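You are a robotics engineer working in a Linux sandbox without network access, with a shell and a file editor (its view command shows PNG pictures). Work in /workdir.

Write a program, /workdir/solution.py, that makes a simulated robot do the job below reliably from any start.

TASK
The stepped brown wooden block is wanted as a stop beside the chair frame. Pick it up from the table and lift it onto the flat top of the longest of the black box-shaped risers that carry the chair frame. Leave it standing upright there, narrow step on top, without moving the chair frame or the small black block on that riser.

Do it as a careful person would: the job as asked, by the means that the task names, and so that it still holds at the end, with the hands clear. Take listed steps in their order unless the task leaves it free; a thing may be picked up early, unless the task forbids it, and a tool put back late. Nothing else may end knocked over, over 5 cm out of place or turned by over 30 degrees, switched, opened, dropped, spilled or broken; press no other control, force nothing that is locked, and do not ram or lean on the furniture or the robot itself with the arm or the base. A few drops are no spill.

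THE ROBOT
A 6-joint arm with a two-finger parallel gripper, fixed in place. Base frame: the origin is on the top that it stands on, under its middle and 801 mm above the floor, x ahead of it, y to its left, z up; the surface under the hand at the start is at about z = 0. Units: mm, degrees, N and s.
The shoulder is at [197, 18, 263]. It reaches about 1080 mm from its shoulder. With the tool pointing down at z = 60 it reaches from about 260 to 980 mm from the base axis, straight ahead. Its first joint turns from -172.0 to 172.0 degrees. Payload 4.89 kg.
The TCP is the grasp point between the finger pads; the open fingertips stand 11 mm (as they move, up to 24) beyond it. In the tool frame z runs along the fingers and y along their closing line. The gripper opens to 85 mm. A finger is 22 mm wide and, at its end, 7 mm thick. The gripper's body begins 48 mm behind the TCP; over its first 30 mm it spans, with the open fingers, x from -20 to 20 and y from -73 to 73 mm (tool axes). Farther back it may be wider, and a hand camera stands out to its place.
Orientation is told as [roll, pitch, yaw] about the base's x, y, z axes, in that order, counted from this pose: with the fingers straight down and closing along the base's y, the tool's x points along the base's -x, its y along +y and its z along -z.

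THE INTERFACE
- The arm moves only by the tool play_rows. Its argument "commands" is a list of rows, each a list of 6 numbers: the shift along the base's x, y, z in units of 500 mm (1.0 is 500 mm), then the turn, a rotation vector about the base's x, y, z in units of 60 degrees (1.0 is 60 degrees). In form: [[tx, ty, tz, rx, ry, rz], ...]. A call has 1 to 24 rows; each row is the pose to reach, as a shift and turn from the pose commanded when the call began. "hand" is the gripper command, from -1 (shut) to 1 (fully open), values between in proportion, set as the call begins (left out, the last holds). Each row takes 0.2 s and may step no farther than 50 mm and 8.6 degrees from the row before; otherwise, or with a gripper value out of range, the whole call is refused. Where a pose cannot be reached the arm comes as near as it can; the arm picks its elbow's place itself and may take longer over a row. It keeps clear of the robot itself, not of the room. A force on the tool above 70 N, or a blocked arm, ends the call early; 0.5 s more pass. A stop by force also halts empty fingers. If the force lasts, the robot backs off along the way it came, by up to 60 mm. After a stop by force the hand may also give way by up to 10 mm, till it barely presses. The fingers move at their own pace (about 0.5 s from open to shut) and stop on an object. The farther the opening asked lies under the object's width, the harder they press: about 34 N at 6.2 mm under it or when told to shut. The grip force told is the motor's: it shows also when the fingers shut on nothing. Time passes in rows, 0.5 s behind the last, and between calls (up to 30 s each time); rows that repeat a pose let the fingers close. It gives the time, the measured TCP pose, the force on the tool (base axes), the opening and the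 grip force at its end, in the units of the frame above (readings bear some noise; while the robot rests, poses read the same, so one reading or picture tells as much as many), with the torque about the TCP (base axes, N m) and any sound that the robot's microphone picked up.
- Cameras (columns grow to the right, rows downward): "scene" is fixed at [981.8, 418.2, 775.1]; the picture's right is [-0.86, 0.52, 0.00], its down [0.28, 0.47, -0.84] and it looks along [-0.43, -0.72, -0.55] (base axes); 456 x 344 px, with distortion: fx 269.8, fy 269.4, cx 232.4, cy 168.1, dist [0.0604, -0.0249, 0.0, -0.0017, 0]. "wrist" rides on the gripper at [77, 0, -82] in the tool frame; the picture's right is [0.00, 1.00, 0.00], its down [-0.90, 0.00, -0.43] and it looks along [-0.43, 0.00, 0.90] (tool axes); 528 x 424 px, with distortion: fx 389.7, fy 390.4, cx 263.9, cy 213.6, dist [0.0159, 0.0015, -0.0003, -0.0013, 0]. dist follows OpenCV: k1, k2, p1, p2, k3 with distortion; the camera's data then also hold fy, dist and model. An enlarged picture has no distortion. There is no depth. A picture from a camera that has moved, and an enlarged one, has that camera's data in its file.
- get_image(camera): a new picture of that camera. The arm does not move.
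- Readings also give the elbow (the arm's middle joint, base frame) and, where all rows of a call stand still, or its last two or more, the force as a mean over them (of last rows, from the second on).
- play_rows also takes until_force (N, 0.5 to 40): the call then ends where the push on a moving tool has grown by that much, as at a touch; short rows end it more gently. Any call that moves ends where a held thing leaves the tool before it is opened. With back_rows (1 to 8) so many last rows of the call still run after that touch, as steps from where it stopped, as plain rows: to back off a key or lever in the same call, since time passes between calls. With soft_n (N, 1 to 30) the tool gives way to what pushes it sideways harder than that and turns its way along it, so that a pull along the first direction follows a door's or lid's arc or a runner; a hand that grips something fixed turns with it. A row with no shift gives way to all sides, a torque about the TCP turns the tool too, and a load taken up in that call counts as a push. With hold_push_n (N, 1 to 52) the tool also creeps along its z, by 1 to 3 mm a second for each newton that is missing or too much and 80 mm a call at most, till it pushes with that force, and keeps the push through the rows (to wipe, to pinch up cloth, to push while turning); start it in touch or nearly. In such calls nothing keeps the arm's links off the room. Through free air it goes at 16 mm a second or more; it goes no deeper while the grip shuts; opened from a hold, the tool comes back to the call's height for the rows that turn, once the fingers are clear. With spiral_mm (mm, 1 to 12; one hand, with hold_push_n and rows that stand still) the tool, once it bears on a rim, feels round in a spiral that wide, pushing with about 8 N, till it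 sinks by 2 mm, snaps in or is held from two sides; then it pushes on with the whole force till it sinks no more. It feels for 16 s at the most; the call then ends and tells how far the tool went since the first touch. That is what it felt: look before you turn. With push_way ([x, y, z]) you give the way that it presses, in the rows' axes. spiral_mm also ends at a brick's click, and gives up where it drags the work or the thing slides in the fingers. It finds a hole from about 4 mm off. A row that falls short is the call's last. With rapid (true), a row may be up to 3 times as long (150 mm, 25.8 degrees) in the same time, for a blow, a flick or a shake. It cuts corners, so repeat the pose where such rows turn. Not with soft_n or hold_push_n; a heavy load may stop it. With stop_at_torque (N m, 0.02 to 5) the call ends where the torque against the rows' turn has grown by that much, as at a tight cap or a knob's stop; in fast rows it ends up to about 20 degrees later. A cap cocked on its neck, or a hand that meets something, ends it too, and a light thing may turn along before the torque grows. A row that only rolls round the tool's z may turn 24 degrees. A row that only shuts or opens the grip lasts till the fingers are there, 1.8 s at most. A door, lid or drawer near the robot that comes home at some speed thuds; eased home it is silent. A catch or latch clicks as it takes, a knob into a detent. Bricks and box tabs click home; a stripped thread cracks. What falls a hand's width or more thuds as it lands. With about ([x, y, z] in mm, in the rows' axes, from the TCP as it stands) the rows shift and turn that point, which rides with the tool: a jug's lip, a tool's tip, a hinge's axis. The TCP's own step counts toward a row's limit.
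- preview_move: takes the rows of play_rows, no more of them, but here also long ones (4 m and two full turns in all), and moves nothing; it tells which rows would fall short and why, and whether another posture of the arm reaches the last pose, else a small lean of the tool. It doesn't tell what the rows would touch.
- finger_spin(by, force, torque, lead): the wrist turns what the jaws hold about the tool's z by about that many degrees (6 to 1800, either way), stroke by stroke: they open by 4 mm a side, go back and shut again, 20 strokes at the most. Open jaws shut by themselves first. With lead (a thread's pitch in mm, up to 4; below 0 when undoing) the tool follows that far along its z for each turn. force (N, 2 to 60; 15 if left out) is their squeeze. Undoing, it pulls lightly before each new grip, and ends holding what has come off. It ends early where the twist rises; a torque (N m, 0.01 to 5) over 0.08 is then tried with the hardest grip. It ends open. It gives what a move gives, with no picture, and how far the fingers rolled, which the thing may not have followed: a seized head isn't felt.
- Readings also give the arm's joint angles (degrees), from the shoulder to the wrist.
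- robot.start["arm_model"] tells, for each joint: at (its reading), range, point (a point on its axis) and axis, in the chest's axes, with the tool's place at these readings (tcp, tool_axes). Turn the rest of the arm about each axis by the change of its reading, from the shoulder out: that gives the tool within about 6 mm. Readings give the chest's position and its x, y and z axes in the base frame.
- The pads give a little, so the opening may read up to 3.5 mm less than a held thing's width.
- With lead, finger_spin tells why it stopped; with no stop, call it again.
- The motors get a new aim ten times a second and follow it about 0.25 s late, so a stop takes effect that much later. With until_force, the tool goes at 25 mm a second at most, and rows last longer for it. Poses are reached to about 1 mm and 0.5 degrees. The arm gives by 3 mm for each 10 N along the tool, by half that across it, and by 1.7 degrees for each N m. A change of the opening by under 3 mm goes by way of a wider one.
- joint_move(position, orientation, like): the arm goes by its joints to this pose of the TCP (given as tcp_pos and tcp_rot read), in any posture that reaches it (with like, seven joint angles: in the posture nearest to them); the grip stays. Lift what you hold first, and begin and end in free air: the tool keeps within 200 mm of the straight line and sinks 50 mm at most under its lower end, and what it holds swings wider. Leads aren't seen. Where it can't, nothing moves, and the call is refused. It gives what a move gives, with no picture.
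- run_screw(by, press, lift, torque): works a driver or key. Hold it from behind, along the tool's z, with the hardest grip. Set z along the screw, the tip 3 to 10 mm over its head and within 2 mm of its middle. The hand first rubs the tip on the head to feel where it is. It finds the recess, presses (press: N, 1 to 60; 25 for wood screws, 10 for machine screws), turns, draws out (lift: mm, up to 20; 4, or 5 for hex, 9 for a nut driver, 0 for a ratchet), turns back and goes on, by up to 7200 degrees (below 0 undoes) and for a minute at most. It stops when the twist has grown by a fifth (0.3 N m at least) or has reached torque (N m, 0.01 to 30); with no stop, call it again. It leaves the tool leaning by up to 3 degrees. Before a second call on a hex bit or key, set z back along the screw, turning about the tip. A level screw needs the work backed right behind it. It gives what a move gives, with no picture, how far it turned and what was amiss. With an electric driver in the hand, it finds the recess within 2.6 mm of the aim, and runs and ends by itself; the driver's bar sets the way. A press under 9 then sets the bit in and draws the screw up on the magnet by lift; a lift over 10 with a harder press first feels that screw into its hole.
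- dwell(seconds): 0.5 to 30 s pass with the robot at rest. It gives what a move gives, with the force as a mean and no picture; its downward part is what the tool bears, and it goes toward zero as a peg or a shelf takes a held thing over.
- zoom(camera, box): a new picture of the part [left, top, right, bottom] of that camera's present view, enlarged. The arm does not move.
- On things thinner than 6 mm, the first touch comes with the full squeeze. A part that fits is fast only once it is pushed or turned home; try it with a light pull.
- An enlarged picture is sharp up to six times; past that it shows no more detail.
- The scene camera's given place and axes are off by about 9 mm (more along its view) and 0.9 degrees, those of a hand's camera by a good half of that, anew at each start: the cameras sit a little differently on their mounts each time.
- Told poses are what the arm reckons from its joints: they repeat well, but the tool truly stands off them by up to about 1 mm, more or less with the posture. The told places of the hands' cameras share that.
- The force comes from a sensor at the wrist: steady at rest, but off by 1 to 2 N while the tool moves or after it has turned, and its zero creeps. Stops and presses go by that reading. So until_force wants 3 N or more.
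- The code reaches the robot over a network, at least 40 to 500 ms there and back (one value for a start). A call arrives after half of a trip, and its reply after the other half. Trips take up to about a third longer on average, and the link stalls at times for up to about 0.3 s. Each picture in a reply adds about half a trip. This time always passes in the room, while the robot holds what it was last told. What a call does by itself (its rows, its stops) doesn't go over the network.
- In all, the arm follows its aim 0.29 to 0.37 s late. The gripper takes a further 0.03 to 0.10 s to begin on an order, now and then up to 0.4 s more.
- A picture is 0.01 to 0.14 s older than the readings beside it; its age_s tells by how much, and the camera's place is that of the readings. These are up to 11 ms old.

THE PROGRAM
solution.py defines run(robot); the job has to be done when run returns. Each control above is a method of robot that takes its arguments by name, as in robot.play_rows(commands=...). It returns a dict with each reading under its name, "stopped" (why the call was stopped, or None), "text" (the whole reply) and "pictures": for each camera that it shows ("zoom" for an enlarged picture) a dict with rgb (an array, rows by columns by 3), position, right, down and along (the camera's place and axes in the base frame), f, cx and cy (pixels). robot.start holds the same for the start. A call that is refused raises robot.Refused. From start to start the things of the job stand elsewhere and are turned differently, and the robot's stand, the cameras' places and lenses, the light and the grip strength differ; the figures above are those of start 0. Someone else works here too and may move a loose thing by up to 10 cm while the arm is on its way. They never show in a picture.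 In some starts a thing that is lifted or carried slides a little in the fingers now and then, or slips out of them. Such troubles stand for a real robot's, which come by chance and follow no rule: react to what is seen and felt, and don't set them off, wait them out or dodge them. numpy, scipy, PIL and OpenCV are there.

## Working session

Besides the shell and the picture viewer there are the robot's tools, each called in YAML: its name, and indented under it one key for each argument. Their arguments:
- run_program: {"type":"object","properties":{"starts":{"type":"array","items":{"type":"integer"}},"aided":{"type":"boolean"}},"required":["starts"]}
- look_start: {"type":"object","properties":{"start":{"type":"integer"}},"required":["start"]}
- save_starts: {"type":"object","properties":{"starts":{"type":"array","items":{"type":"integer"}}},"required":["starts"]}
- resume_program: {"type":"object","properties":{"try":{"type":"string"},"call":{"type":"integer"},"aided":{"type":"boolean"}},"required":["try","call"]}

Start 0 reads:
clock: 0.0
tcp_pos: [258.8, -478.7, 442.1]
tcp_rot: [0.1, 0.0, -0.1]
wrist_force: [0.0, 0.0, 0.0]
torque: [0.0, 0.0, 0.0]
finger_gap: 85.1
grasp_force: 0.0
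joint angles: [-82.4, 1.2, 0.0, 89.3, 90.5, 90.0, -82.3]
elbow: [68.0, -8.0, 688.0]
chest position: [0.1, -0.0, 263.0]
chest axes: [[1.0, 0.0, 0.0], [0.0, 1.0, 0.0], [0.0, 0.0, 1.0]]
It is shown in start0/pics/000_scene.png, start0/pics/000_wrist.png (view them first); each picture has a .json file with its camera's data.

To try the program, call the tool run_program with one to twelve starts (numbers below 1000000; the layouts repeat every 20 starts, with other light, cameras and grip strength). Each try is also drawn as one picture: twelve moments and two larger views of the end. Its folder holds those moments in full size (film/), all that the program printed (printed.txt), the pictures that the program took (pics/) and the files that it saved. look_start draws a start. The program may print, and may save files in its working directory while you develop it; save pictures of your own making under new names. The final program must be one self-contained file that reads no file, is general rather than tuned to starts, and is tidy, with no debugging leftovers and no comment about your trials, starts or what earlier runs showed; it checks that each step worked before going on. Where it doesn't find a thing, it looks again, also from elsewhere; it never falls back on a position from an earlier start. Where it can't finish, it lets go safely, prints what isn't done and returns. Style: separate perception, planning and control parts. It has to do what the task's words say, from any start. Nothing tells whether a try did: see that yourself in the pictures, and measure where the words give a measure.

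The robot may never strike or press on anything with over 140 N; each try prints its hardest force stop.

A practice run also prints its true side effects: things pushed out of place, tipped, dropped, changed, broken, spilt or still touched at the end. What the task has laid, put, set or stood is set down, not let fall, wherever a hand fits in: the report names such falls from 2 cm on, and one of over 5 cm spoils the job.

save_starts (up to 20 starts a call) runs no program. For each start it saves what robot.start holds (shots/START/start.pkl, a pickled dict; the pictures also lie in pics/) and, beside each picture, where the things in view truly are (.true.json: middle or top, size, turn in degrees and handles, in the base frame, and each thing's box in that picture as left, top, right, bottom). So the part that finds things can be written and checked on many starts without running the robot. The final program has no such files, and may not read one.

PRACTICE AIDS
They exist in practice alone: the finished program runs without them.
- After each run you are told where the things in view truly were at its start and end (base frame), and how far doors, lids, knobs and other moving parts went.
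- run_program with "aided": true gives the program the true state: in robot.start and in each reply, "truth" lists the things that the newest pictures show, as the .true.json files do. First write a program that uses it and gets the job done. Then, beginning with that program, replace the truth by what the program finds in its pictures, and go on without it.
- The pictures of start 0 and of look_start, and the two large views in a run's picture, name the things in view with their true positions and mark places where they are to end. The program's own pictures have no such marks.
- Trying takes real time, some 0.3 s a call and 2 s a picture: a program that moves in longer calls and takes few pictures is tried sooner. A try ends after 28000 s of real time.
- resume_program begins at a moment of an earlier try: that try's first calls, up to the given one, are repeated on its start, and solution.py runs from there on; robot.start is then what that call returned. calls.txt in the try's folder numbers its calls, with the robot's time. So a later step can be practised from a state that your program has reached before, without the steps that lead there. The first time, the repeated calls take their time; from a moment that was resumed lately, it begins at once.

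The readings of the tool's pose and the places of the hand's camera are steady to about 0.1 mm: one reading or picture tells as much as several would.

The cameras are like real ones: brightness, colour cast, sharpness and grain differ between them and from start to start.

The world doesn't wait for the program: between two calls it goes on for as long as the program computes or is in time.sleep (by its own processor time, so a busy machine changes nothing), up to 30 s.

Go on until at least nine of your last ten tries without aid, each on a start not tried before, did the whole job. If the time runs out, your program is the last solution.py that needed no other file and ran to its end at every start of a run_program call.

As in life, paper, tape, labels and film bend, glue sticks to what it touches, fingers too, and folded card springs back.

```bash
cd /workdir; ls -laR . | head -50; cat start0/pics/*.json
```

```text
.:
total 16
drwxr-xr-x  4 agent agent 4096 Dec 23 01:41 .
drwxr-xr-x 22 root  root  4096 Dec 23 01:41 ..
drwxr-xr-x  2 agent agent 4096 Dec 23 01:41 pics
drwxr-xr-x  3 agent agent 4096 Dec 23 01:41 start0

./pics:
total 8
drwxr-xr-x 2 agent agent 4096 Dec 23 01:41 .
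drwxr-xr-x 4 agent agent 4096 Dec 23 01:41 ..

./start0:
total 12
drwxr-xr-x 3 agent agent 4096 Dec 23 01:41 .
drwxr-xr-x 4 agent agent 4096 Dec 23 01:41 ..
drwxr-xr-x 2 agent agent 4096 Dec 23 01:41 pics

./start0/pics:
total 504
drwxr-xr-x 2 agent agent   4096 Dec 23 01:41 .
drwxr-xr-x 3 agent agent   4096 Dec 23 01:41 ..
-rw-r--r-- 1 agent agent    267 Jan  1  1970 000_scene.json
-rw-r--r-- 1 agent agent 212691 Jan  1  1970 000_scene.png
-rw-r--r-- 1 agent agent    271 Jan  1  1970 000_wrist.json
-rw-r--r-- 1 agent agent 285907 Jan  1  1970 000_wrist.png
{"position": [981.8, 418.2, 775.1], "right": [-0.8567, 0.5159, 0.0], "down": [0.2831, 0.47, -0.836], "along": [-0.4313, -0.7162, -0.5487], "f": 269.8, "cx": 232.4, "cy": 168.1, "fy": 269.4, "dist": [0.0604, -0.0249, 0.0, -0.0017, 0], "model": "radial", "age_s": 0.07}{"position": [181.3, -479.3, 524.1], "right": [0.0021, 1.0, 0.0005], "down": [0.903, -0.0021, 0.4297], "along": [0.4297, -0.0003, -0.903], "f": 389.7, "cx": 263.9, "cy": 213.6, "fy": 390.4, "dist": [0.0159, 0.0015, -0.0003, -0.0013, 0], "model": "radial", "age_s": 0.031}
```

View /workdir/start0/pics/000_scene.png

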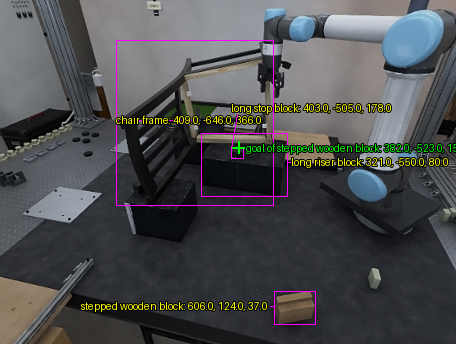

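View /workdir/start0/pics/000_wrist.png

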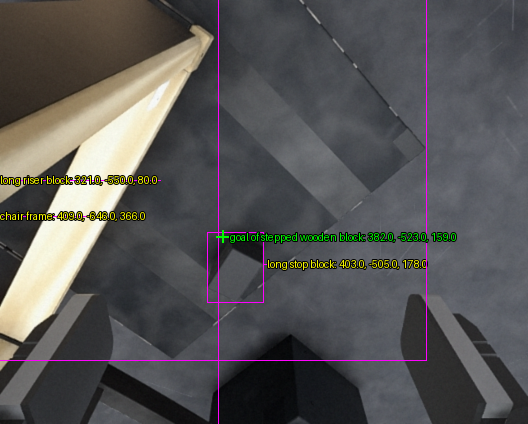

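save_starts:
  starts: [0,1,2,3,4,5,6,7,8,9,10,11,12,13,14,15,16,17,18,19]

```text
shots/0: start.pkl, pics/000_scene.true.json, pics/000_wrist.true.json
shots/1: start.pkl, pics/000_scene.true.json, pics/000_wrist.true.json
shots/2: start.pkl, pics/000_scene.true.json, pics/000_wrist.true.json
shots/3: start.pkl, pics/000_scene.true.json, pics/000_wrist.true.json
shots/4: start.pkl, pics/000_scene.true.json, pics/000_wrist.true.json
shots/5: start.pkl, pics/000_scene.true.json, pics/000_wrist.true.json
shots/6: start.pkl, pics/000_scene.true.json, pics/000_wrist.true.json
shots/7: start.pkl, pics/000_scene.true.json, pics/000_wrist.true.json
shots/8: start.pkl, pics/000_scene.true.json, pics/000_wrist.true.json
shots/9: start.pkl, pics/000_scene.true.json, pics/000_wrist.true.json
shots/10: start.pkl, pics/000_scene.true.json, pics/000_wrist.true.json
shots/11: start.pkl, pics/000_scene.true.json, pics/000_wrist.true.json
shots/12: start.pkl, pics/000_scene.true.json, pics/000_wrist.true.json
shots/13: start.pkl, pics/000_scene.true.json, pics/000_wrist.true.json
shots/14: start.pkl, pics/000_scene.true.json, pics/000_wrist.true.json
shots/15: start.pkl, pics/000_scene.true.json, pics/000_wrist.true.json
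shots/16: start.pkl, pics/000_scene.true.json, pics/000_wrist.true.json
shots/17: start.pkl, pics/000_scene.true.json, pics/000_wrist.true.json
shots/18: start.pkl, pics/000_scene.true.json, pics/000_wrist.true.json
shots/19: start.pkl, pics/000_scene.true.json, pics/000_wrist.true.json
```

```bash
cd /workdir; ls -R shots | head -30; cat shots/0/pics/*.true.json; nproc; free -g; python3 -c "import cv2,scipy,numpy,sys;print(cv2.__version__,scipy.__version__,numpy.__version__,sys.version)"; pip list 2>/dev/null
```

```text
shots:
0
1
10
11
12
13
14
15
16
17
18
19
2
3
4
5
6
7
8
9

shots/0:
pics
start.pkl

shots/0/pics:
000_scene.json
000_scene.png
000_scene.true.json
{"time_s": 0.0, "things": [{"name": "stepped wooden block", "centre": [606.0, 124.0, 37.0], "size": [100.0, 36.0, 74.0], "yaw": 159.0, "tilt": 0, "foot_top_z": [0.0, 74.0], "box": [274, 291, 315, 324]}, {"name": "long riser top", "top": [382.0, -523.0, 159.0], "size": [280.0, 110.0], "yaw": 135.0}, {"name": "chair frame", "centre": [409.0, -646.0, 366.0], "size": [511.0, 943.0, 412.0], "yaw": 146.0, "tilt": 0, "foot_top_z": [160.0, 572.0], "box": [116, 40, 273, 205]}, {"name": "long stop block", "centre": [403.0, -505.0, 178.0], "size": [54.0, 36.0, 36.0], "yaw": 149.0, "tilt": 0, "foot_top_z": [160.0, 196.0], "box": [231, 148, 243, 158]}, {"name": "long riser block", "centre": [321.0, -550.0, 80.0], "size": [376.0, 270.0, 160.0], "yaw": 135.0, "tilt": 0, "foot_top_z": [0.0, 160.0], "box": [201, 133, 287, 196]}]}{"time_s": 0.0, "things": [{"name": "stepped wooden block", "centre": [606.0, 124.0, 37.0], "size": [100.0, 36.0, 74.0], "yaw": 159.0, "tilt": 0, "foot_top_z": [0.0, 74.0]}, {"name": "long riser top", "top": [382.0, -523.0, 159.0], "size": [280.0, 110.0], "yaw": 135.0}, {"name": "chair frame", "centre":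 [409.0, -646.0, 366.0], "size": [511.0, 943.0, 412.0], "yaw": 146.0, "tilt": 0, "foot_top_z": [160.0, 572.0], "box": [-5, -3, 218, 430]}, {"name": "long stop block", "centre": [403.0, -505.0, 178.0], "size": [54.0, 36.0, 36.0], "yaw": 149.0, "tilt": 0, "foot_top_z": [160.0, 196.0], "box": [207, 232, 263, 302]}, {"name": "long riser block", "centre": [321.0, -550.0, 80.0], "size": [376.0, 270.0, 160.0], "yaw": 135.0, "tilt": 0, "foot_top_z": [0.0, 160.0], "box": [-5, -3, 426, 360]}]}2
               total        used        free      shared  buff/cache   available
Mem:               3           0           3           0           0           3
Swap:              0           0           0
4.12.0 1.16.1 2.3.5 3.13.15 (main, Aug  5 2026, 12:25:43) [GCC 15.3.0]
```

```bash
cd /workdir; python3 -c "
import pickle,json
for s in range(20):
    t=json.load(open(f'shots/{s}/pics/000_scene.true.json'))
    d=pickle.load(open(f'shots/{s}/start.pkl','rb'))
    print(s,d['tcp_pos'],d['tcp_rot'],d['pictures']['scene']['position'],d['pictures']['scene']['rgb'].shape,d['pictures']['wrist']['rgb'].shape, d['pictures']['scene']['f'],d['pictures']['wrist']['f'])
    for x in t['things']: print('   ',{k:v for k,v in x.items()})
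d=pickle.load(open('shots/0/start.pkl','rb'))
for k,v in d.items():
    if k!='pictures': print(k,v)
for k,v in d['pictures']['wrist'].items():
    if k!='rgb': print(k,v)
"
python3 -c "
import cv2,numpy as np
for cam in ['scene','wrist']:
  for h in range(2):
    ims=[cv2.resize(cv2.imread(f'/workdir/shots/{s}/pics/000_{cam}.png'),(456,344)) for s in range(h*10,h*10+10)]
    ims+= [ims[0]*0]*2
    cv2.imwrite(f'/workdir/pics/m_{cam}{h}.png',np.vstack([np.hstack(ims[i*4:i*4+4]) for i in range(3)]))
"
```

```text
0 [258.8, -478.7, 442.1] [0.1, 0.0, -0.1] [981.8 418.2 775.1] (344, 456, 3) (424, 528, 3) 269.8 389.7
    {'name': 'stepped wooden block', 'centre': [606.0, 124.0, 37.0], 'size': [100.0, 36.0, 74.0], 'yaw': 159.0, 'tilt': 0, 'foot_top_z': [0.0, 74.0], 'box': [274, 291, 315, 324]}
    {'name': 'long riser top', 'top': [382.0, -523.0, 159.0], 'size': [280.0, 110.0], 'yaw': 135.0}
    {'name': 'chair frame', 'centre': [409.0, -646.0, 366.0], 'size': [511.0, 943.0, 412.0], 'yaw': 146.0, 'tilt': 0, 'foot_top_z': [160.0, 572.0], 'box': [116, 40, 273, 205]}
    {'name': 'long stop block', 'centre': [403.0, -505.0, 178.0], 'size': [54.0, 36.0, 36.0], 'yaw': 149.0, 'tilt': 0, 'foot_top_z': [160.0, 196.0], 'box': [231, 148, 243, 158]}
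    {'name': 'long riser block', 'centre': [321.0, -550.0, 80.0], 'size': [376.0, 270.0, 160.0], 'yaw': 135.0, 'tilt': 0, 'foot_top_z': [0.0, 160.0], 'box': [201, 133, 287, 196]}
1 [352.5, 299.1, 420.5] [0.0, 0.0, 0.1] [1013.6 -223.5  490.7] (344, 456, 3) (424, 528, 3) 269.9 389.7
    {'name': 'stepped wooden block', 'centre': [367.0, -181.0, 37.0], 'size': [100.0, 36.0, 74.0], 'yaw': -117.0, 'tilt': 0, 'foot_top_z': [0.0, 74.0], 'box': [132, 258, 176, 289]}
    {'name': 'long riser top', 'top': [-40.0, 300.0, 159.0], 'size': [280.0, 110.0], 'yaw': 0.0}
    {'name': 'chair frame', 'centre': [-146.0, 367.0, 366.0], 'size': [511.0, 943.0, 412.0], 'yaw': 11.0, 'tilt': 0, 'foot_top_z': [160.0, 572.0], 'box': [140, 70, 363, 173]}
    {'name': 'long stop block', 'centre': [-42.0, 272.0, 178.0], 'size': [54.0, 36.0, 36.0], 'yaw': 14.0, 'tilt': 0, 'foot_top_z': [160.0, 196.0], 'box': [240, 160, 252, 171]}
2 [430.2, 63.2, 349.5] [0.0, 0.0, 0.0] [-570.4 1238.9  519.8] (344, 456, 3) (424, 528, 3) 292.3 389.7
    {'name': 'stepped wooden block', 'centre': [406.0, -178.0, 37.0], 'size': [100.0, 36.0, 74.0], 'yaw': 149.0, 'tilt': 0, 'foot_top_z': [0.0, 74.0], 'box': [228, 199, 240, 212]}
    {'name': 'long riser top', 'top': [-40.0, 300.0, 159.0], 'size': [280.0, 110.0], 'yaw': 0.0}
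    {'name': 'chair frame', 'centre': [-146.0, 367.0, 366.0], 'size': [511.0, 943.0, 412.0], 'yaw': 11.0, 'tilt': 0, 'foot_top_z': [160.0, 572.0], 'box': [111, 101, 366, 341]}
    {'name': 'long stop block', 'centre': [-42.0, 272.0, 178.0], 'size': [54.0, 36.0, 36.0], 'yaw': 14.0, 'tilt': 0, 'foot_top_z': [160.0, 196.0], 'box': [255, 210, 271, 223]}
    {'name': 'long spacer block', 'centre': [500.0, -150.0, 25.0], 'size': [20.0, 40.0, 50.0], 'yaw': 0.0, 'tilt': 0, 'foot_top_z': [0.0, 50.0], 'box': [215, 203, 221, 212]}
3 [546.6, 115.4, 437.1] [0.0, 0.0, 0.0] [1385.1  -41.   689.4] (344, 456, 3) (424, 528, 3) 272.8 389.7
    {'name': 'stepped wooden block', 'centre': [605.0, 109.0, 37.0], 'size': [100.0, 36.0, 74.0], 'yaw': 49.0, 'tilt': 0, 'foot_top_z': [0.0, 74.0], 'box': [337, 249, 376, 292]}
    {'name': 'chair frame', 'centre': [409.0, -646.0, 366.0], 'size': [511.0, 943.0, 412.0], 'yaw': 146.0, 'tilt': 0, 'foot_top_z': [160.0, 572.0], 'box': [78, 71, 219, 258]}
    {'name': 'long stop block', 'centre': [403.0, -505.0, 178.0], 'size': [54.0, 36.0, 36.0], 'yaw': 149.0, 'tilt': 0, 'foot_top_z': [160.0, 196.0], 'box': [196, 172, 211, 186]}
4 [241.9, -356.5, 425.7] [-0.1, 0.1, -0.1] [883.2 432.7 760.6] (344, 456, 3) (424, 528, 3) 272.9 389.7
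    {'name': 'stepped wooden block', 'centre': [498.0, 42.0, 37.0], 'size': [100.0, 36.0, 74.0], 'yaw': 25.0, 'tilt': 0, 'foot_top_z': [0.0, 74.0], 'box': [281, 271, 312, 315]}
    {'name': 'long riser top', 'top': [382.0, -523.0, 159.0], 'size': [280.0, 110.0], 'yaw': 135.0}
    {'name': 'chair frame', 'centre': [409.0, -646.0, 366.0], 'size': [511.0, 943.0, 412.0], 'yaw': 146.0, 'tilt': 0, 'foot_top_z': [160.0, 572.0], 'box': [111, 42, 286, 206]}
    {'name': 'long stop block', 'centre': [403.0, -505.0, 178.0], 'size': [54.0, 36.0, 36.0], 'yaw': 149.0, 'tilt': 0, 'foot_top_z': [160.0, 196.0], 'box': [237, 153, 250, 165]}
    {'name': 'long riser block', 'centre': [321.0, -550.0, 80.0], 'size': [376.0, 270.0, 160.0], 'yaw': 135.0, 'tilt': 0, 'foot_top_z': [0.0, 160.0], 'box': [206, 137, 301, 208]}
5 [522.3, 195.8, 438.9] [0.0, -0.1, -0.1] [2376.2  254.4  865.2] (344, 456, 3) (424, 528, 3) 463.4 389.7
    {'name': 'stepped wooden block', 'centre': [306.0, -228.0, 37.0], 'size': [100.0, 36.0, 74.0], 'yaw': 56.0, 'tilt': 0, 'foot_top_z': [0.0, 74.0], 'box': [129, 226, 150, 247]}
    {'name': 'long riser top', 'top': [-40.0, 300.0, 159.0], 'size': [280.0, 110.0], 'yaw': 0.0}
    {'name': 'chair frame', 'centre': [-146.0, 367.0, 366.0], 'size': [511.0, 943.0, 412.0], 'yaw': 11.0, 'tilt': 0, 'foot_top_z': [160.0, 572.0], 'box': [172, 114, 360, 198]}
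    {'name': 'long stop block', 'centre': [-42.0, 272.0, 178.0], 'size': [54.0, 36.0, 36.0], 'yaw': 14.0, 'tilt': 0, 'foot_top_z': [160.0, 196.0], 'box': [239, 183, 248, 192]}
6 [427.3, 180.6, 444.8] [0.0, 0.0, 0.0] [1105.8  185.5  658.4] (344, 456, 3) (424, 528, 3) 251.2 389.7
    {'name': 'stepped wooden block', 'centre': [301.0, -230.0, 37.0], 'size': [100.0, 36.0, 74.0], 'yaw': -152.0, 'tilt': 0, 'foot_top_z': [0.0, 74.0], 'box': [98, 231, 115, 263]}
    {'name': 'long riser top', 'top': [-40.0, 300.0, 159.0], 'size': [280.0, 110.0], 'yaw': 0.0}
    {'name': 'chair frame', 'centre': [-146.0, 367.0, 366.0], 'size': [511.0, 943.0, 412.0], 'yaw': 11.0, 'tilt': 0, 'foot_top_z': [160.0, 572.0], 'box': [157, 95, 372, 191]}
    {'name': 'long stop block', 'centre': [-42.0, 272.0, 178.0], 'size': [54.0, 36.0, 36.0], 'yaw': 14.0, 'tilt': 0, 'foot_top_z': [160.0, 196.0], 'box': [231, 170, 240, 181]}
7 [512.6, 19.2, 361.5] [0.0, 0.0, 0.0] [1071.9  329.4  546.9] (344, 456, 3) (424, 528, 3) 258.7 389.7
    {'name': 'stepped wooden block', 'centre': [557.0, -30.0, 37.0], 'size': [100.0, 36.0, 74.0], 'yaw': 63.0, 'tilt': 0, 'foot_top_z': [0.0, 74.0], 'box': [287, 248, 316, 297]}
    {'name': 'long riser top', 'top': [382.0, -523.0, 159.0], 'size': [280.0, 110.0], 'yaw': 135.0}
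    {'name': 'chair frame', 'centre': [409.0, -646.0, 366.0], 'size': [511.0, 943.0, 412.0], 'yaw': 146.0, 'tilt': 0, 'foot_top_z': [160.0, 572.0], 'box': [122, 70, 274, 211]}
    {'name': 'long stop block', 'centre': [403.0, -505.0, 178.0], 'size': [54.0, 36.0, 36.0], 'yaw': 149.0, 'tilt': 0, 'foot_top_z': [160.0, 196.0], 'box': [233, 162, 247, 172]}
    {'name': 'long spacer block', 'centre': [318.0, 177.0, 25.0], 'size': [20.0, 40.0, 50.0], 'yaw': 135.0, 'tilt': 0, 'foot_top_z': [0.0, 50.0], 'box': [412, 272, 432, 298]}
8 [476.5, -146.1, 431.3] [0.0, 0.0, 0.0] [1420.3   75.9  805.5] (344, 456, 3) (424, 528, 3) 355.4 389.7
    {'name': 'stepped wooden block', 'centre': [354.0, -209.0, 37.0], 'size': [100.0, 36.0, 74.0], 'yaw': 59.0, 'tilt': 0, 'foot_top_z': [0.0, 74.0], 'box': [103, 243, 135, 274]}
    {'name': 'long riser top', 'top': [-40.0, 300.0, 159.0], 'size': [280.0, 110.0], 'yaw': 0.0}
    {'name': 'chair frame', 'centre': [-146.0, 367.0, 366.0], 'size': [511.0, 943.0, 412.0], 'yaw': 11.0, 'tilt': 0, 'foot_top_z': [160.0, 572.0], 'box': [149, 79, 388, 186]}
    {'name': 'long stop block', 'centre': [-42.0, 272.0, 178.0], 'size': [54.0, 36.0, 36.0], 'yaw': 14.0, 'tilt': 0, 'foot_top_z': [160.0, 196.0], 'box': [236, 165, 249, 177]}
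    {'name': 'long spacer block', 'centre': [500.0, -150.0, 25.0], 'size': [20.0, 40.0, 50.0], 'yaw': 0.0, 'tilt': 0, 'foot_top_z': [0.0, 50.0], 'box': [122, 281, 138, 298]}
9 [433.3, -415.4, 413.6] [0.0, 0.0, 0.0] [960.1 441.  702.8] (344, 456, 3) (424, 528, 3) 245.7 389.7
    {'name': 'stepped wooden block', 'centre': [403.0, 96.0, 37.0], 'size': [100.0, 36.0, 74.0], 'yaw': 96.0, 'tilt': 0, 'foot_top_z': [0.0, 74.0], 'box': [297, 247, 332, 287]}
    {'name': 'long riser top', 'top': [346.0, -488.0, 159.0], 'size': [280.0, 110.0], 'yaw': 135.0}
    {'name': 'chair frame', 'centre': [374.0, -611.0, 366.0], 'size': [511.0, 943.0, 412.0], 'yaw': 146.0, 'tilt': 0, 'foot_top_z': [160.0, 572.0], 'box': [117, 71, 262, 213]}
    {'name': 'long stop block', 'centre': [368.0, -470.0, 178.0], 'size': [54.0, 36.0, 36.0], 'yaw': 149.0, 'tilt': 0, 'foot_top_z': [160.0, 196.0], 'box': [224, 160, 236, 170]}
    {'name': 'long riser block', 'centre': [286.0, -515.0, 80.0], 'size': [376.0, 270.0, 160.0], 'yaw': 135.0, 'tilt': 0, 'foot_top_z': [0.0, 160.0], 'box': [196, 153, 275, 204]}
    {'name': 'short stop block', 'centre': [815.0, -441.0, 179.0], 'size': [34.0, 40.0, 38.0], 'yaw': 115.0, 'tilt': 0, 'foot_top_z': [160.0, 198.0], 'box': [131, 189, 143, 203]}
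10 [403.9, 439.9, 341.8] [0.1, 0.0, 0.0] [731.4 980.7 792.7] (344, 456, 3) (424, 528, 3) 334.7 389.7
    {'name': 'stepped wooden block', 'centre': [331.0, -246.0, 37.0], 'size': [100.0, 36.0, 74.0], 'yaw': -13.0, 'tilt': 0, 'foot_top_z': [0.0, 74.0], 'box': [47, 230, 80, 257]}
    {'name': 'long riser top', 'top': [-40.0, 300.0, 159.0], 'size': [280.0, 110.0], 'yaw': 0.0}
    {'name': 'chair frame', 'centre': [-146.0, 367.0, 366.0], 'size': [511.0, 943.0, 412.0], 'yaw': 11.0, 'tilt': 0, 'foot_top_z': [160.0, 572.0], 'box': [199, 109, 444, 326]}
    {'name': 'long stop block', 'centre': [-42.0, 272.0, 178.0], 'size': [54.0, 36.0, 36.0], 'yaw': 14.0, 'tilt': 0, 'foot_top_z': [160.0, 196.0], 'box': [219, 210, 235, 228]}
    {'name': 'seat board', 'centre': [240.0, 693.0, 39.0], 'size': [388.0, 375.0, 9.0], 'yaw': 0.0, 'tilt': 0, 'foot_top_z': [34.0, 43.0], 'box': [205, 296, 337, 346]}
    {'name': 'black base slab', 'centre': [272.0, 687.0, 17.0], 'size': [400.0, 377.0, 34.0], 'yaw': 0.0, 'tilt': 0, 'foot_top_z': [0.0, 34.0]}
11 [596.8, 232.0, 439.4] [0.0, 0.1, -0.1] [1503.3  -82.2  552.2] (344, 456, 3) (424, 528, 3) 384.9 389.7
    {'name': 'stepped wooden block', 'centre': [385.0, -176.0, 37.0], 'size': [100.0, 36.0, 74.0], 'yaw': -121.0, 'tilt': 0, 'foot_top_z': [0.0, 74.0], 'box': [100, 243, 138, 271]}
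    {'name': 'long riser top', 'top': [-40.0, 300.0, 159.0], 'size': [280.0, 110.0], 'yaw': 0.0}
    {'name': 'chair frame', 'centre': [-146.0, 367.0, 366.0], 'size': [511.0, 943.0, 412.0], 'yaw': 11.0, 'tilt': 0, 'foot_top_z': [160.0, 572.0], 'box': [132, 78, 372, 184]}
    {'name': 'long stop block', 'centre': [-42.0, 272.0, 178.0], 'size': [54.0, 36.0, 36.0], 'yaw': 14.0, 'tilt': 0, 'foot_top_z': [160.0, 196.0], 'box': [228, 167, 241, 179]}
12 [503.0, -170.6, 364.4] [-0.1, -0.1, -0.1] [1504.9  267.5  764.7] (344, 456, 3) (424, 528, 3) 374.4 389.7
    {'name': 'stepped wooden block', 'centre': [488.0, 18.0, 37.0], 'size': [100.0, 36.0, 74.0], 'yaw': 96.0, 'tilt': 0, 'foot_top_z': [0.0, 74.0], 'box': [314, 253, 350, 287]}
    {'name': 'chair frame', 'centre': [374.0, -681.0, 366.0], 'size': [511.0, 943.0, 412.0], 'yaw': 146.0, 'tilt': 0, 'foot_top_z': [160.0, 572.0], 'box': [97, 64, 232, 248]}
    {'name': 'long stop block', 'centre': [368.0, -540.0, 178.0], 'size': [54.0, 36.0, 36.0], 'yaw': 149.0, 'tilt': 0, 'foot_top_z': [160.0, 196.0], 'box': [199, 174, 215, 188]}
13 [194.4, -433.0, 412.2] [-0.1, 0.0, 0.0] [1286.5   65.3  701.4] (344, 456, 3) (424, 528, 3) 248.6 389.7
    {'name': 'stepped wooden block', 'centre': [491.0, 88.0, 37.0], 'size': [100.0, 36.0, 74.0], 'yaw': -44.0, 'tilt': 0, 'foot_top_z': [0.0, 74.0], 'box': [331, 252, 367, 280]}
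    {'name': 'long riser top', 'top': [382.0, -523.0, 159.0], 'size': [280.0, 110.0], 'yaw': 135.0}
    {'name': 'chair frame', 'centre': [409.0, -646.0, 366.0], 'size': [511.0, 943.0, 412.0], 'yaw': 146.0, 'tilt': 0, 'foot_top_z': [160.0, 572.0], 'box': [119, 81, 236, 256]}
    {'name': 'long stop block', 'centre': [403.0, -505.0, 178.0], 'size': [54.0, 36.0, 36.0], 'yaw': 149.0, 'tilt': 0, 'foot_top_z': [160.0, 196.0], 'box': [210, 175, 224, 187]}
    {'name': 'long riser block', 'centre': [321.0, -550.0, 80.0], 'size': [376.0, 270.0, 160.0], 'yaw': 135.0, 'tilt': 0, 'foot_top_z': [0.0, 160.0], 'box': [177, 162, 263, 222]}
14 [232.5, -414.4, 370.9] [0.0, 0.0, 0.0] [1265.2  265.9  609.3] (344, 456, 3) (424, 528, 3) 237.4 389.7
    {'name': 'stepped wooden block', 'centre': [501.0, 153.0, 37.0], 'size': [100.0, 36.0, 74.0], 'yaw': -93.0, 'tilt': 0, 'foot_top_z': [0.0, 74.0], 'box': [326, 240, 363, 275]}
    {'name': 'long riser top', 'top': [417.0, -488.0, 159.0], 'size': [280.0, 110.0], 'yaw': 135.0}
    {'name': 'chair frame', 'centre': [444.0, -611.0, 366.0], 'size': [511.0, 943.0, 412.0], 'yaw': 146.0, 'tilt': 0, 'foot_top_z': [160.0, 572.0], 'box': [132, 81, 243, 223]}
    {'name': 'long stop block', 'centre': [438.0, -470.0, 178.0], 'size': [54.0, 36.0, 36.0], 'yaw': 149.0, 'tilt': 0, 'foot_top_z': [160.0, 196.0], 'box': [213, 165, 226, 175]}
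    {'name': 'long riser block', 'centre': [356.0, -515.0, 80.0], 'size': [376.0, 270.0, 160.0], 'yaw': 135.0, 'tilt': 0, 'foot_top_z': [0.0, 160.0], 'box': [186, 158, 264, 207]}
15 [473.7, -108.1, 419.8] [0.0, 0.0, 0.0] [919.6 832.1 781.9] (344, 456, 3) (424, 528, 3) 457.7 389.7
    {'name': 'stepped wooden block', 'centre': [547.0, 9.0, 37.0], 'size': [100.0, 36.0, 74.0], 'yaw': -34.0, 'tilt': 0, 'foot_top_z': [0.0, 74.0], 'box': [276, 287, 322, 326]}
    {'name': 'long riser top', 'top': [417.0, -488.0, 159.0], 'size': [280.0, 110.0], 'yaw': 135.0}
    {'name': 'chair frame', 'centre': [444.0, -611.0, 366.0], 'size': [511.0, 943.0, 412.0], 'yaw': 146.0, 'tilt': 0, 'foot_top_z': [160.0, 572.0], 'box': [119, 36, 351, 208]}
    {'name': 'long stop block', 'centre': [438.0, -470.0, 178.0], 'size': [54.0, 36.0, 36.0], 'yaw': 149.0, 'tilt': 0, 'foot_top_z': [160.0, 196.0], 'box': [268, 160, 286, 175]}
16 [618.8, 14.9, 399.6] [0.0, 0.0, 0.0] [853.8 954.3 741.6] (344, 456, 3) (424, 528, 3) 273.9 389.7
    {'name': 'stepped wooden block', 'centre': [368.0, -208.0, 37.0], 'size': [100.0, 36.0, 74.0], 'yaw': -164.0, 'tilt': 0, 'foot_top_z': [0.0, 74.0], 'box': [91, 222, 117, 248]}
    {'name': 'long riser top', 'top': [-40.0, 300.0, 159.0], 'size': [280.0, 110.0], 'yaw': 0.0}
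    {'name': 'chair frame', 'centre': [-146.0, 367.0, 366.0], 'size': [511.0, 943.0, 412.0], 'yaw': 11.0, 'tilt': 0, 'foot_top_z': [160.0, 572.0], 'box': [210, 122, 416, 275]}
    {'name': 'long stop block', 'centre': [-42.0, 272.0, 178.0], 'size': [54.0, 36.0, 36.0], 'yaw': 14.0, 'tilt': 0, 'foot_top_z': [160.0, 196.0], 'box': [236, 199, 248, 212]}
    {'name': 'long spacer block', 'centre': [500.0, -150.0, 25.0], 'size': [20.0, 40.0, 50.0], 'yaw': 0.0, 'tilt': 0, 'foot_top_z': [0.0, 50.0], 'box': [75, 248, 85, 264]}
17 [580.6, -30.5, 431.8] [0.0, 0.0, -0.1] [1149.8  235.3  652. ] (344, 456, 3) (424, 528, 3) 270.0 389.7
    {'name': 'stepped wooden block', 'centre': [402.0, -154.0, 37.0], 'size': [100.0, 36.0, 74.0], 'yaw': 37.0, 'tilt': 0, 'foot_top_z': [0.0, 74.0], 'box': [86, 245, 110, 285]}
    {'name': 'long riser top', 'top': [-40.0, 300.0, 159.0], 'size': [280.0, 110.0], 'yaw': 0.0}
    {'name': 'chair frame', 'centre': [-146.0, 367.0, 366.0], 'size': [511.0, 943.0, 412.0], 'yaw': 11.0, 'tilt': 0, 'foot_top_z': [160.0, 572.0], 'box': [145, 86, 373, 189]}
    {'name': 'long stop block', 'centre': [-42.0, 272.0, 178.0], 'size': [54.0, 36.0, 36.0], 'yaw': 14.0, 'tilt': 0, 'foot_top_z': [160.0, 196.0], 'box': [223, 167, 233, 179]}
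    {'name': 'long spacer block', 'centre': [500.0, -150.0, 25.0], 'size': [20.0, 40.0, 50.0], 'yaw': 0.0, 'tilt': 0, 'foot_top_z': [0.0, 50.0], 'box': [75, 281, 94, 300]}
18 [450.4, -463.3, 384.9] [0.0, 0.0, 0.0] [1341.1  588.8  611.8] (344, 456, 3) (424, 528, 3) 375.3 389.7
    {'name': 'stepped wooden block', 'centre': [563.0, 51.0, 37.0], 'size': [100.0, 36.0, 74.0], 'yaw': -177.0, 'tilt': 0, 'foot_top_z': [0.0, 74.0], 'box': [302, 252, 336, 295]}
    {'name': 'long riser top', 'top': [382.0, -523.0, 159.0], 'size': [280.0, 110.0], 'yaw': 135.0}
    {'name': 'chair frame', 'centre': [409.0, -646.0, 366.0], 'size': [511.0, 943.0, 412.0], 'yaw': 146.0, 'tilt': 0, 'foot_top_z': [160.0, 572.0], 'box': [125, 64, 267, 211]}
    {'name': 'long stop block', 'centre': [403.0, -505.0, 178.0], 'size': [54.0, 36.0, 36.0], 'yaw': 149.0, 'tilt': 0, 'foot_top_z': [160.0, 196.0], 'box': [224, 163, 239, 175]}
    {'name': 'long riser block', 'centre': [321.0, -550.0, 80.0], 'size': [376.0, 270.0, 160.0], 'yaw': 135.0, 'tilt': 0, 'foot_top_z': [0.0, 160.0], 'box': [190, 160, 286, 216]}
19 [467.9, -13.8, 356.7] [0.0, 0.0, 0.0] [1167.8   46.4  771.5] (344, 456, 3) (424, 528, 3) 258.3 389.7
    {'name': 'stepped wooden block', 'centre': [465.0, 6.0, 37.0], 'size': [100.0, 36.0, 74.0], 'yaw': -63.0, 'tilt': 0, 'foot_top_z': [0.0, 74.0], 'box': [316, 259, 353, 283]}
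    {'name': 'chair frame', 'centre': [338.0, -646.0, 366.0], 'size': [511.0, 943.0, 412.0], 'yaw': 146.0, 'tilt': 0, 'foot_top_z': [160.0, 572.0], 'box': [127, 63, 249, 260]}
    {'name': 'long stop block', 'centre': [332.0, -505.0, 178.0], 'size': [54.0, 36.0, 36.0], 'yaw': 149.0, 'tilt': 0, 'foot_top_z': [160.0, 196.0], 'box': [220, 170, 235, 183]}
    {'name': 'long spacer block', 'centre': [247.0, 177.0, 25.0], 'size': [20.0, 40.0, 50.0], 'yaw': 135.0, 'tilt': 0, 'foot_top_z': [0.0, 50.0], 'box': [388, 243, 403, 260]}
stopped None
text clock: 0.0
tcp_pos: [258.8, -478.7, 442.1]
tcp_rot: [0.1, 0.0, -0.1]
wrist_force: [0.0, 0.0, 0.0]
torque: [0.0, 0.0, 0.0]
finger_gap: 85.1
grasp_force: 0.0
joint angles: [-82.4, 1.2, 0.0, 89.3, 90.5, 90.0, -82.3]
elbow: [68.0, -8.0, 688.0]
chest position: [0.1, -0.0, 263.0]
chest axes: [[1.0, 0.0, 0.0], [0.0, 1.0, 0.0], [0.0, 0.0, 1.0]]
clock 0.0
tcp_pos [258.8, -478.7, 442.1]
tcp_rot [0.1, 0.0, -0.1]
wrist_force [0.0, 0.0, 0.0]
torque [0.0, 0.0, 0.0]
finger_gap 85.1
grasp_force 0.0
joint angles [-82.4, 1.2, 0.0, 89.3, 90.5, 90.0, -82.3]
elbow [68.0, -8.0, 688.0]
chest position [0.1, -0.0, 263.0]
chest axes [[1.0, 0.0, 0.0], [0.0, 1.0, 0.0], [0.0, 0.0, 1.0]]
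arm_model {'at': [-82.4, 1.24, 0.0, 89.3, 90.47, 90.03, -82.32], 'range': [[-170.0, 170.0], [-95.0, 112.0], [0.0, 0.0], [2.0, 164.0], [-66.0, 273.0], [-170.0, 170.0], [-175.0, 175.0]], 'point': [[60.0, 0.0, 0.0], [196.8, 18.2, 0.0], [196.8, 18.2, 0.0], [68.2, -8.2, 424.9], [120.0, -396.7, 421.3], [245.9, -379.9, 421.3], [259.0, -478.9, 321.2]], 'axis': [[0.0, 0.0, 1.0], [0.9912, 0.1322, 0.0], [0.0, 0.0, 0.0], [0.9912, 0.1322, 0.0], [-0.9912, -0.1322, 0.0], [-0.1322, 0.9912, 0.0011], [-0.0007, 0.001, -1.0]], 'slides': [False, False, False, False, False, False, False], 'tcp': [258.9, -478.8, 179.1], 'tool_axes': [[-1.0, 0.0014, 0.0007], [0.0014, 1.0, 0.001], [-0.0007, 0.001, -1.0]]}
position [ 181.3 -479.3  524.1]
right [2.1e-03 1.0e+00 5.0e-04]
down [ 0.903  -0.0021  0.4297]
along [ 4.297e-01 -3.000e-04 -9.030e-01]
f 389.7
cx 263.9
cy 213.6
fy 390.4
dist [ 0.0159  0.0015 -0.0003 -0.0013  0.    ]
model radial
age_s 0.031
```

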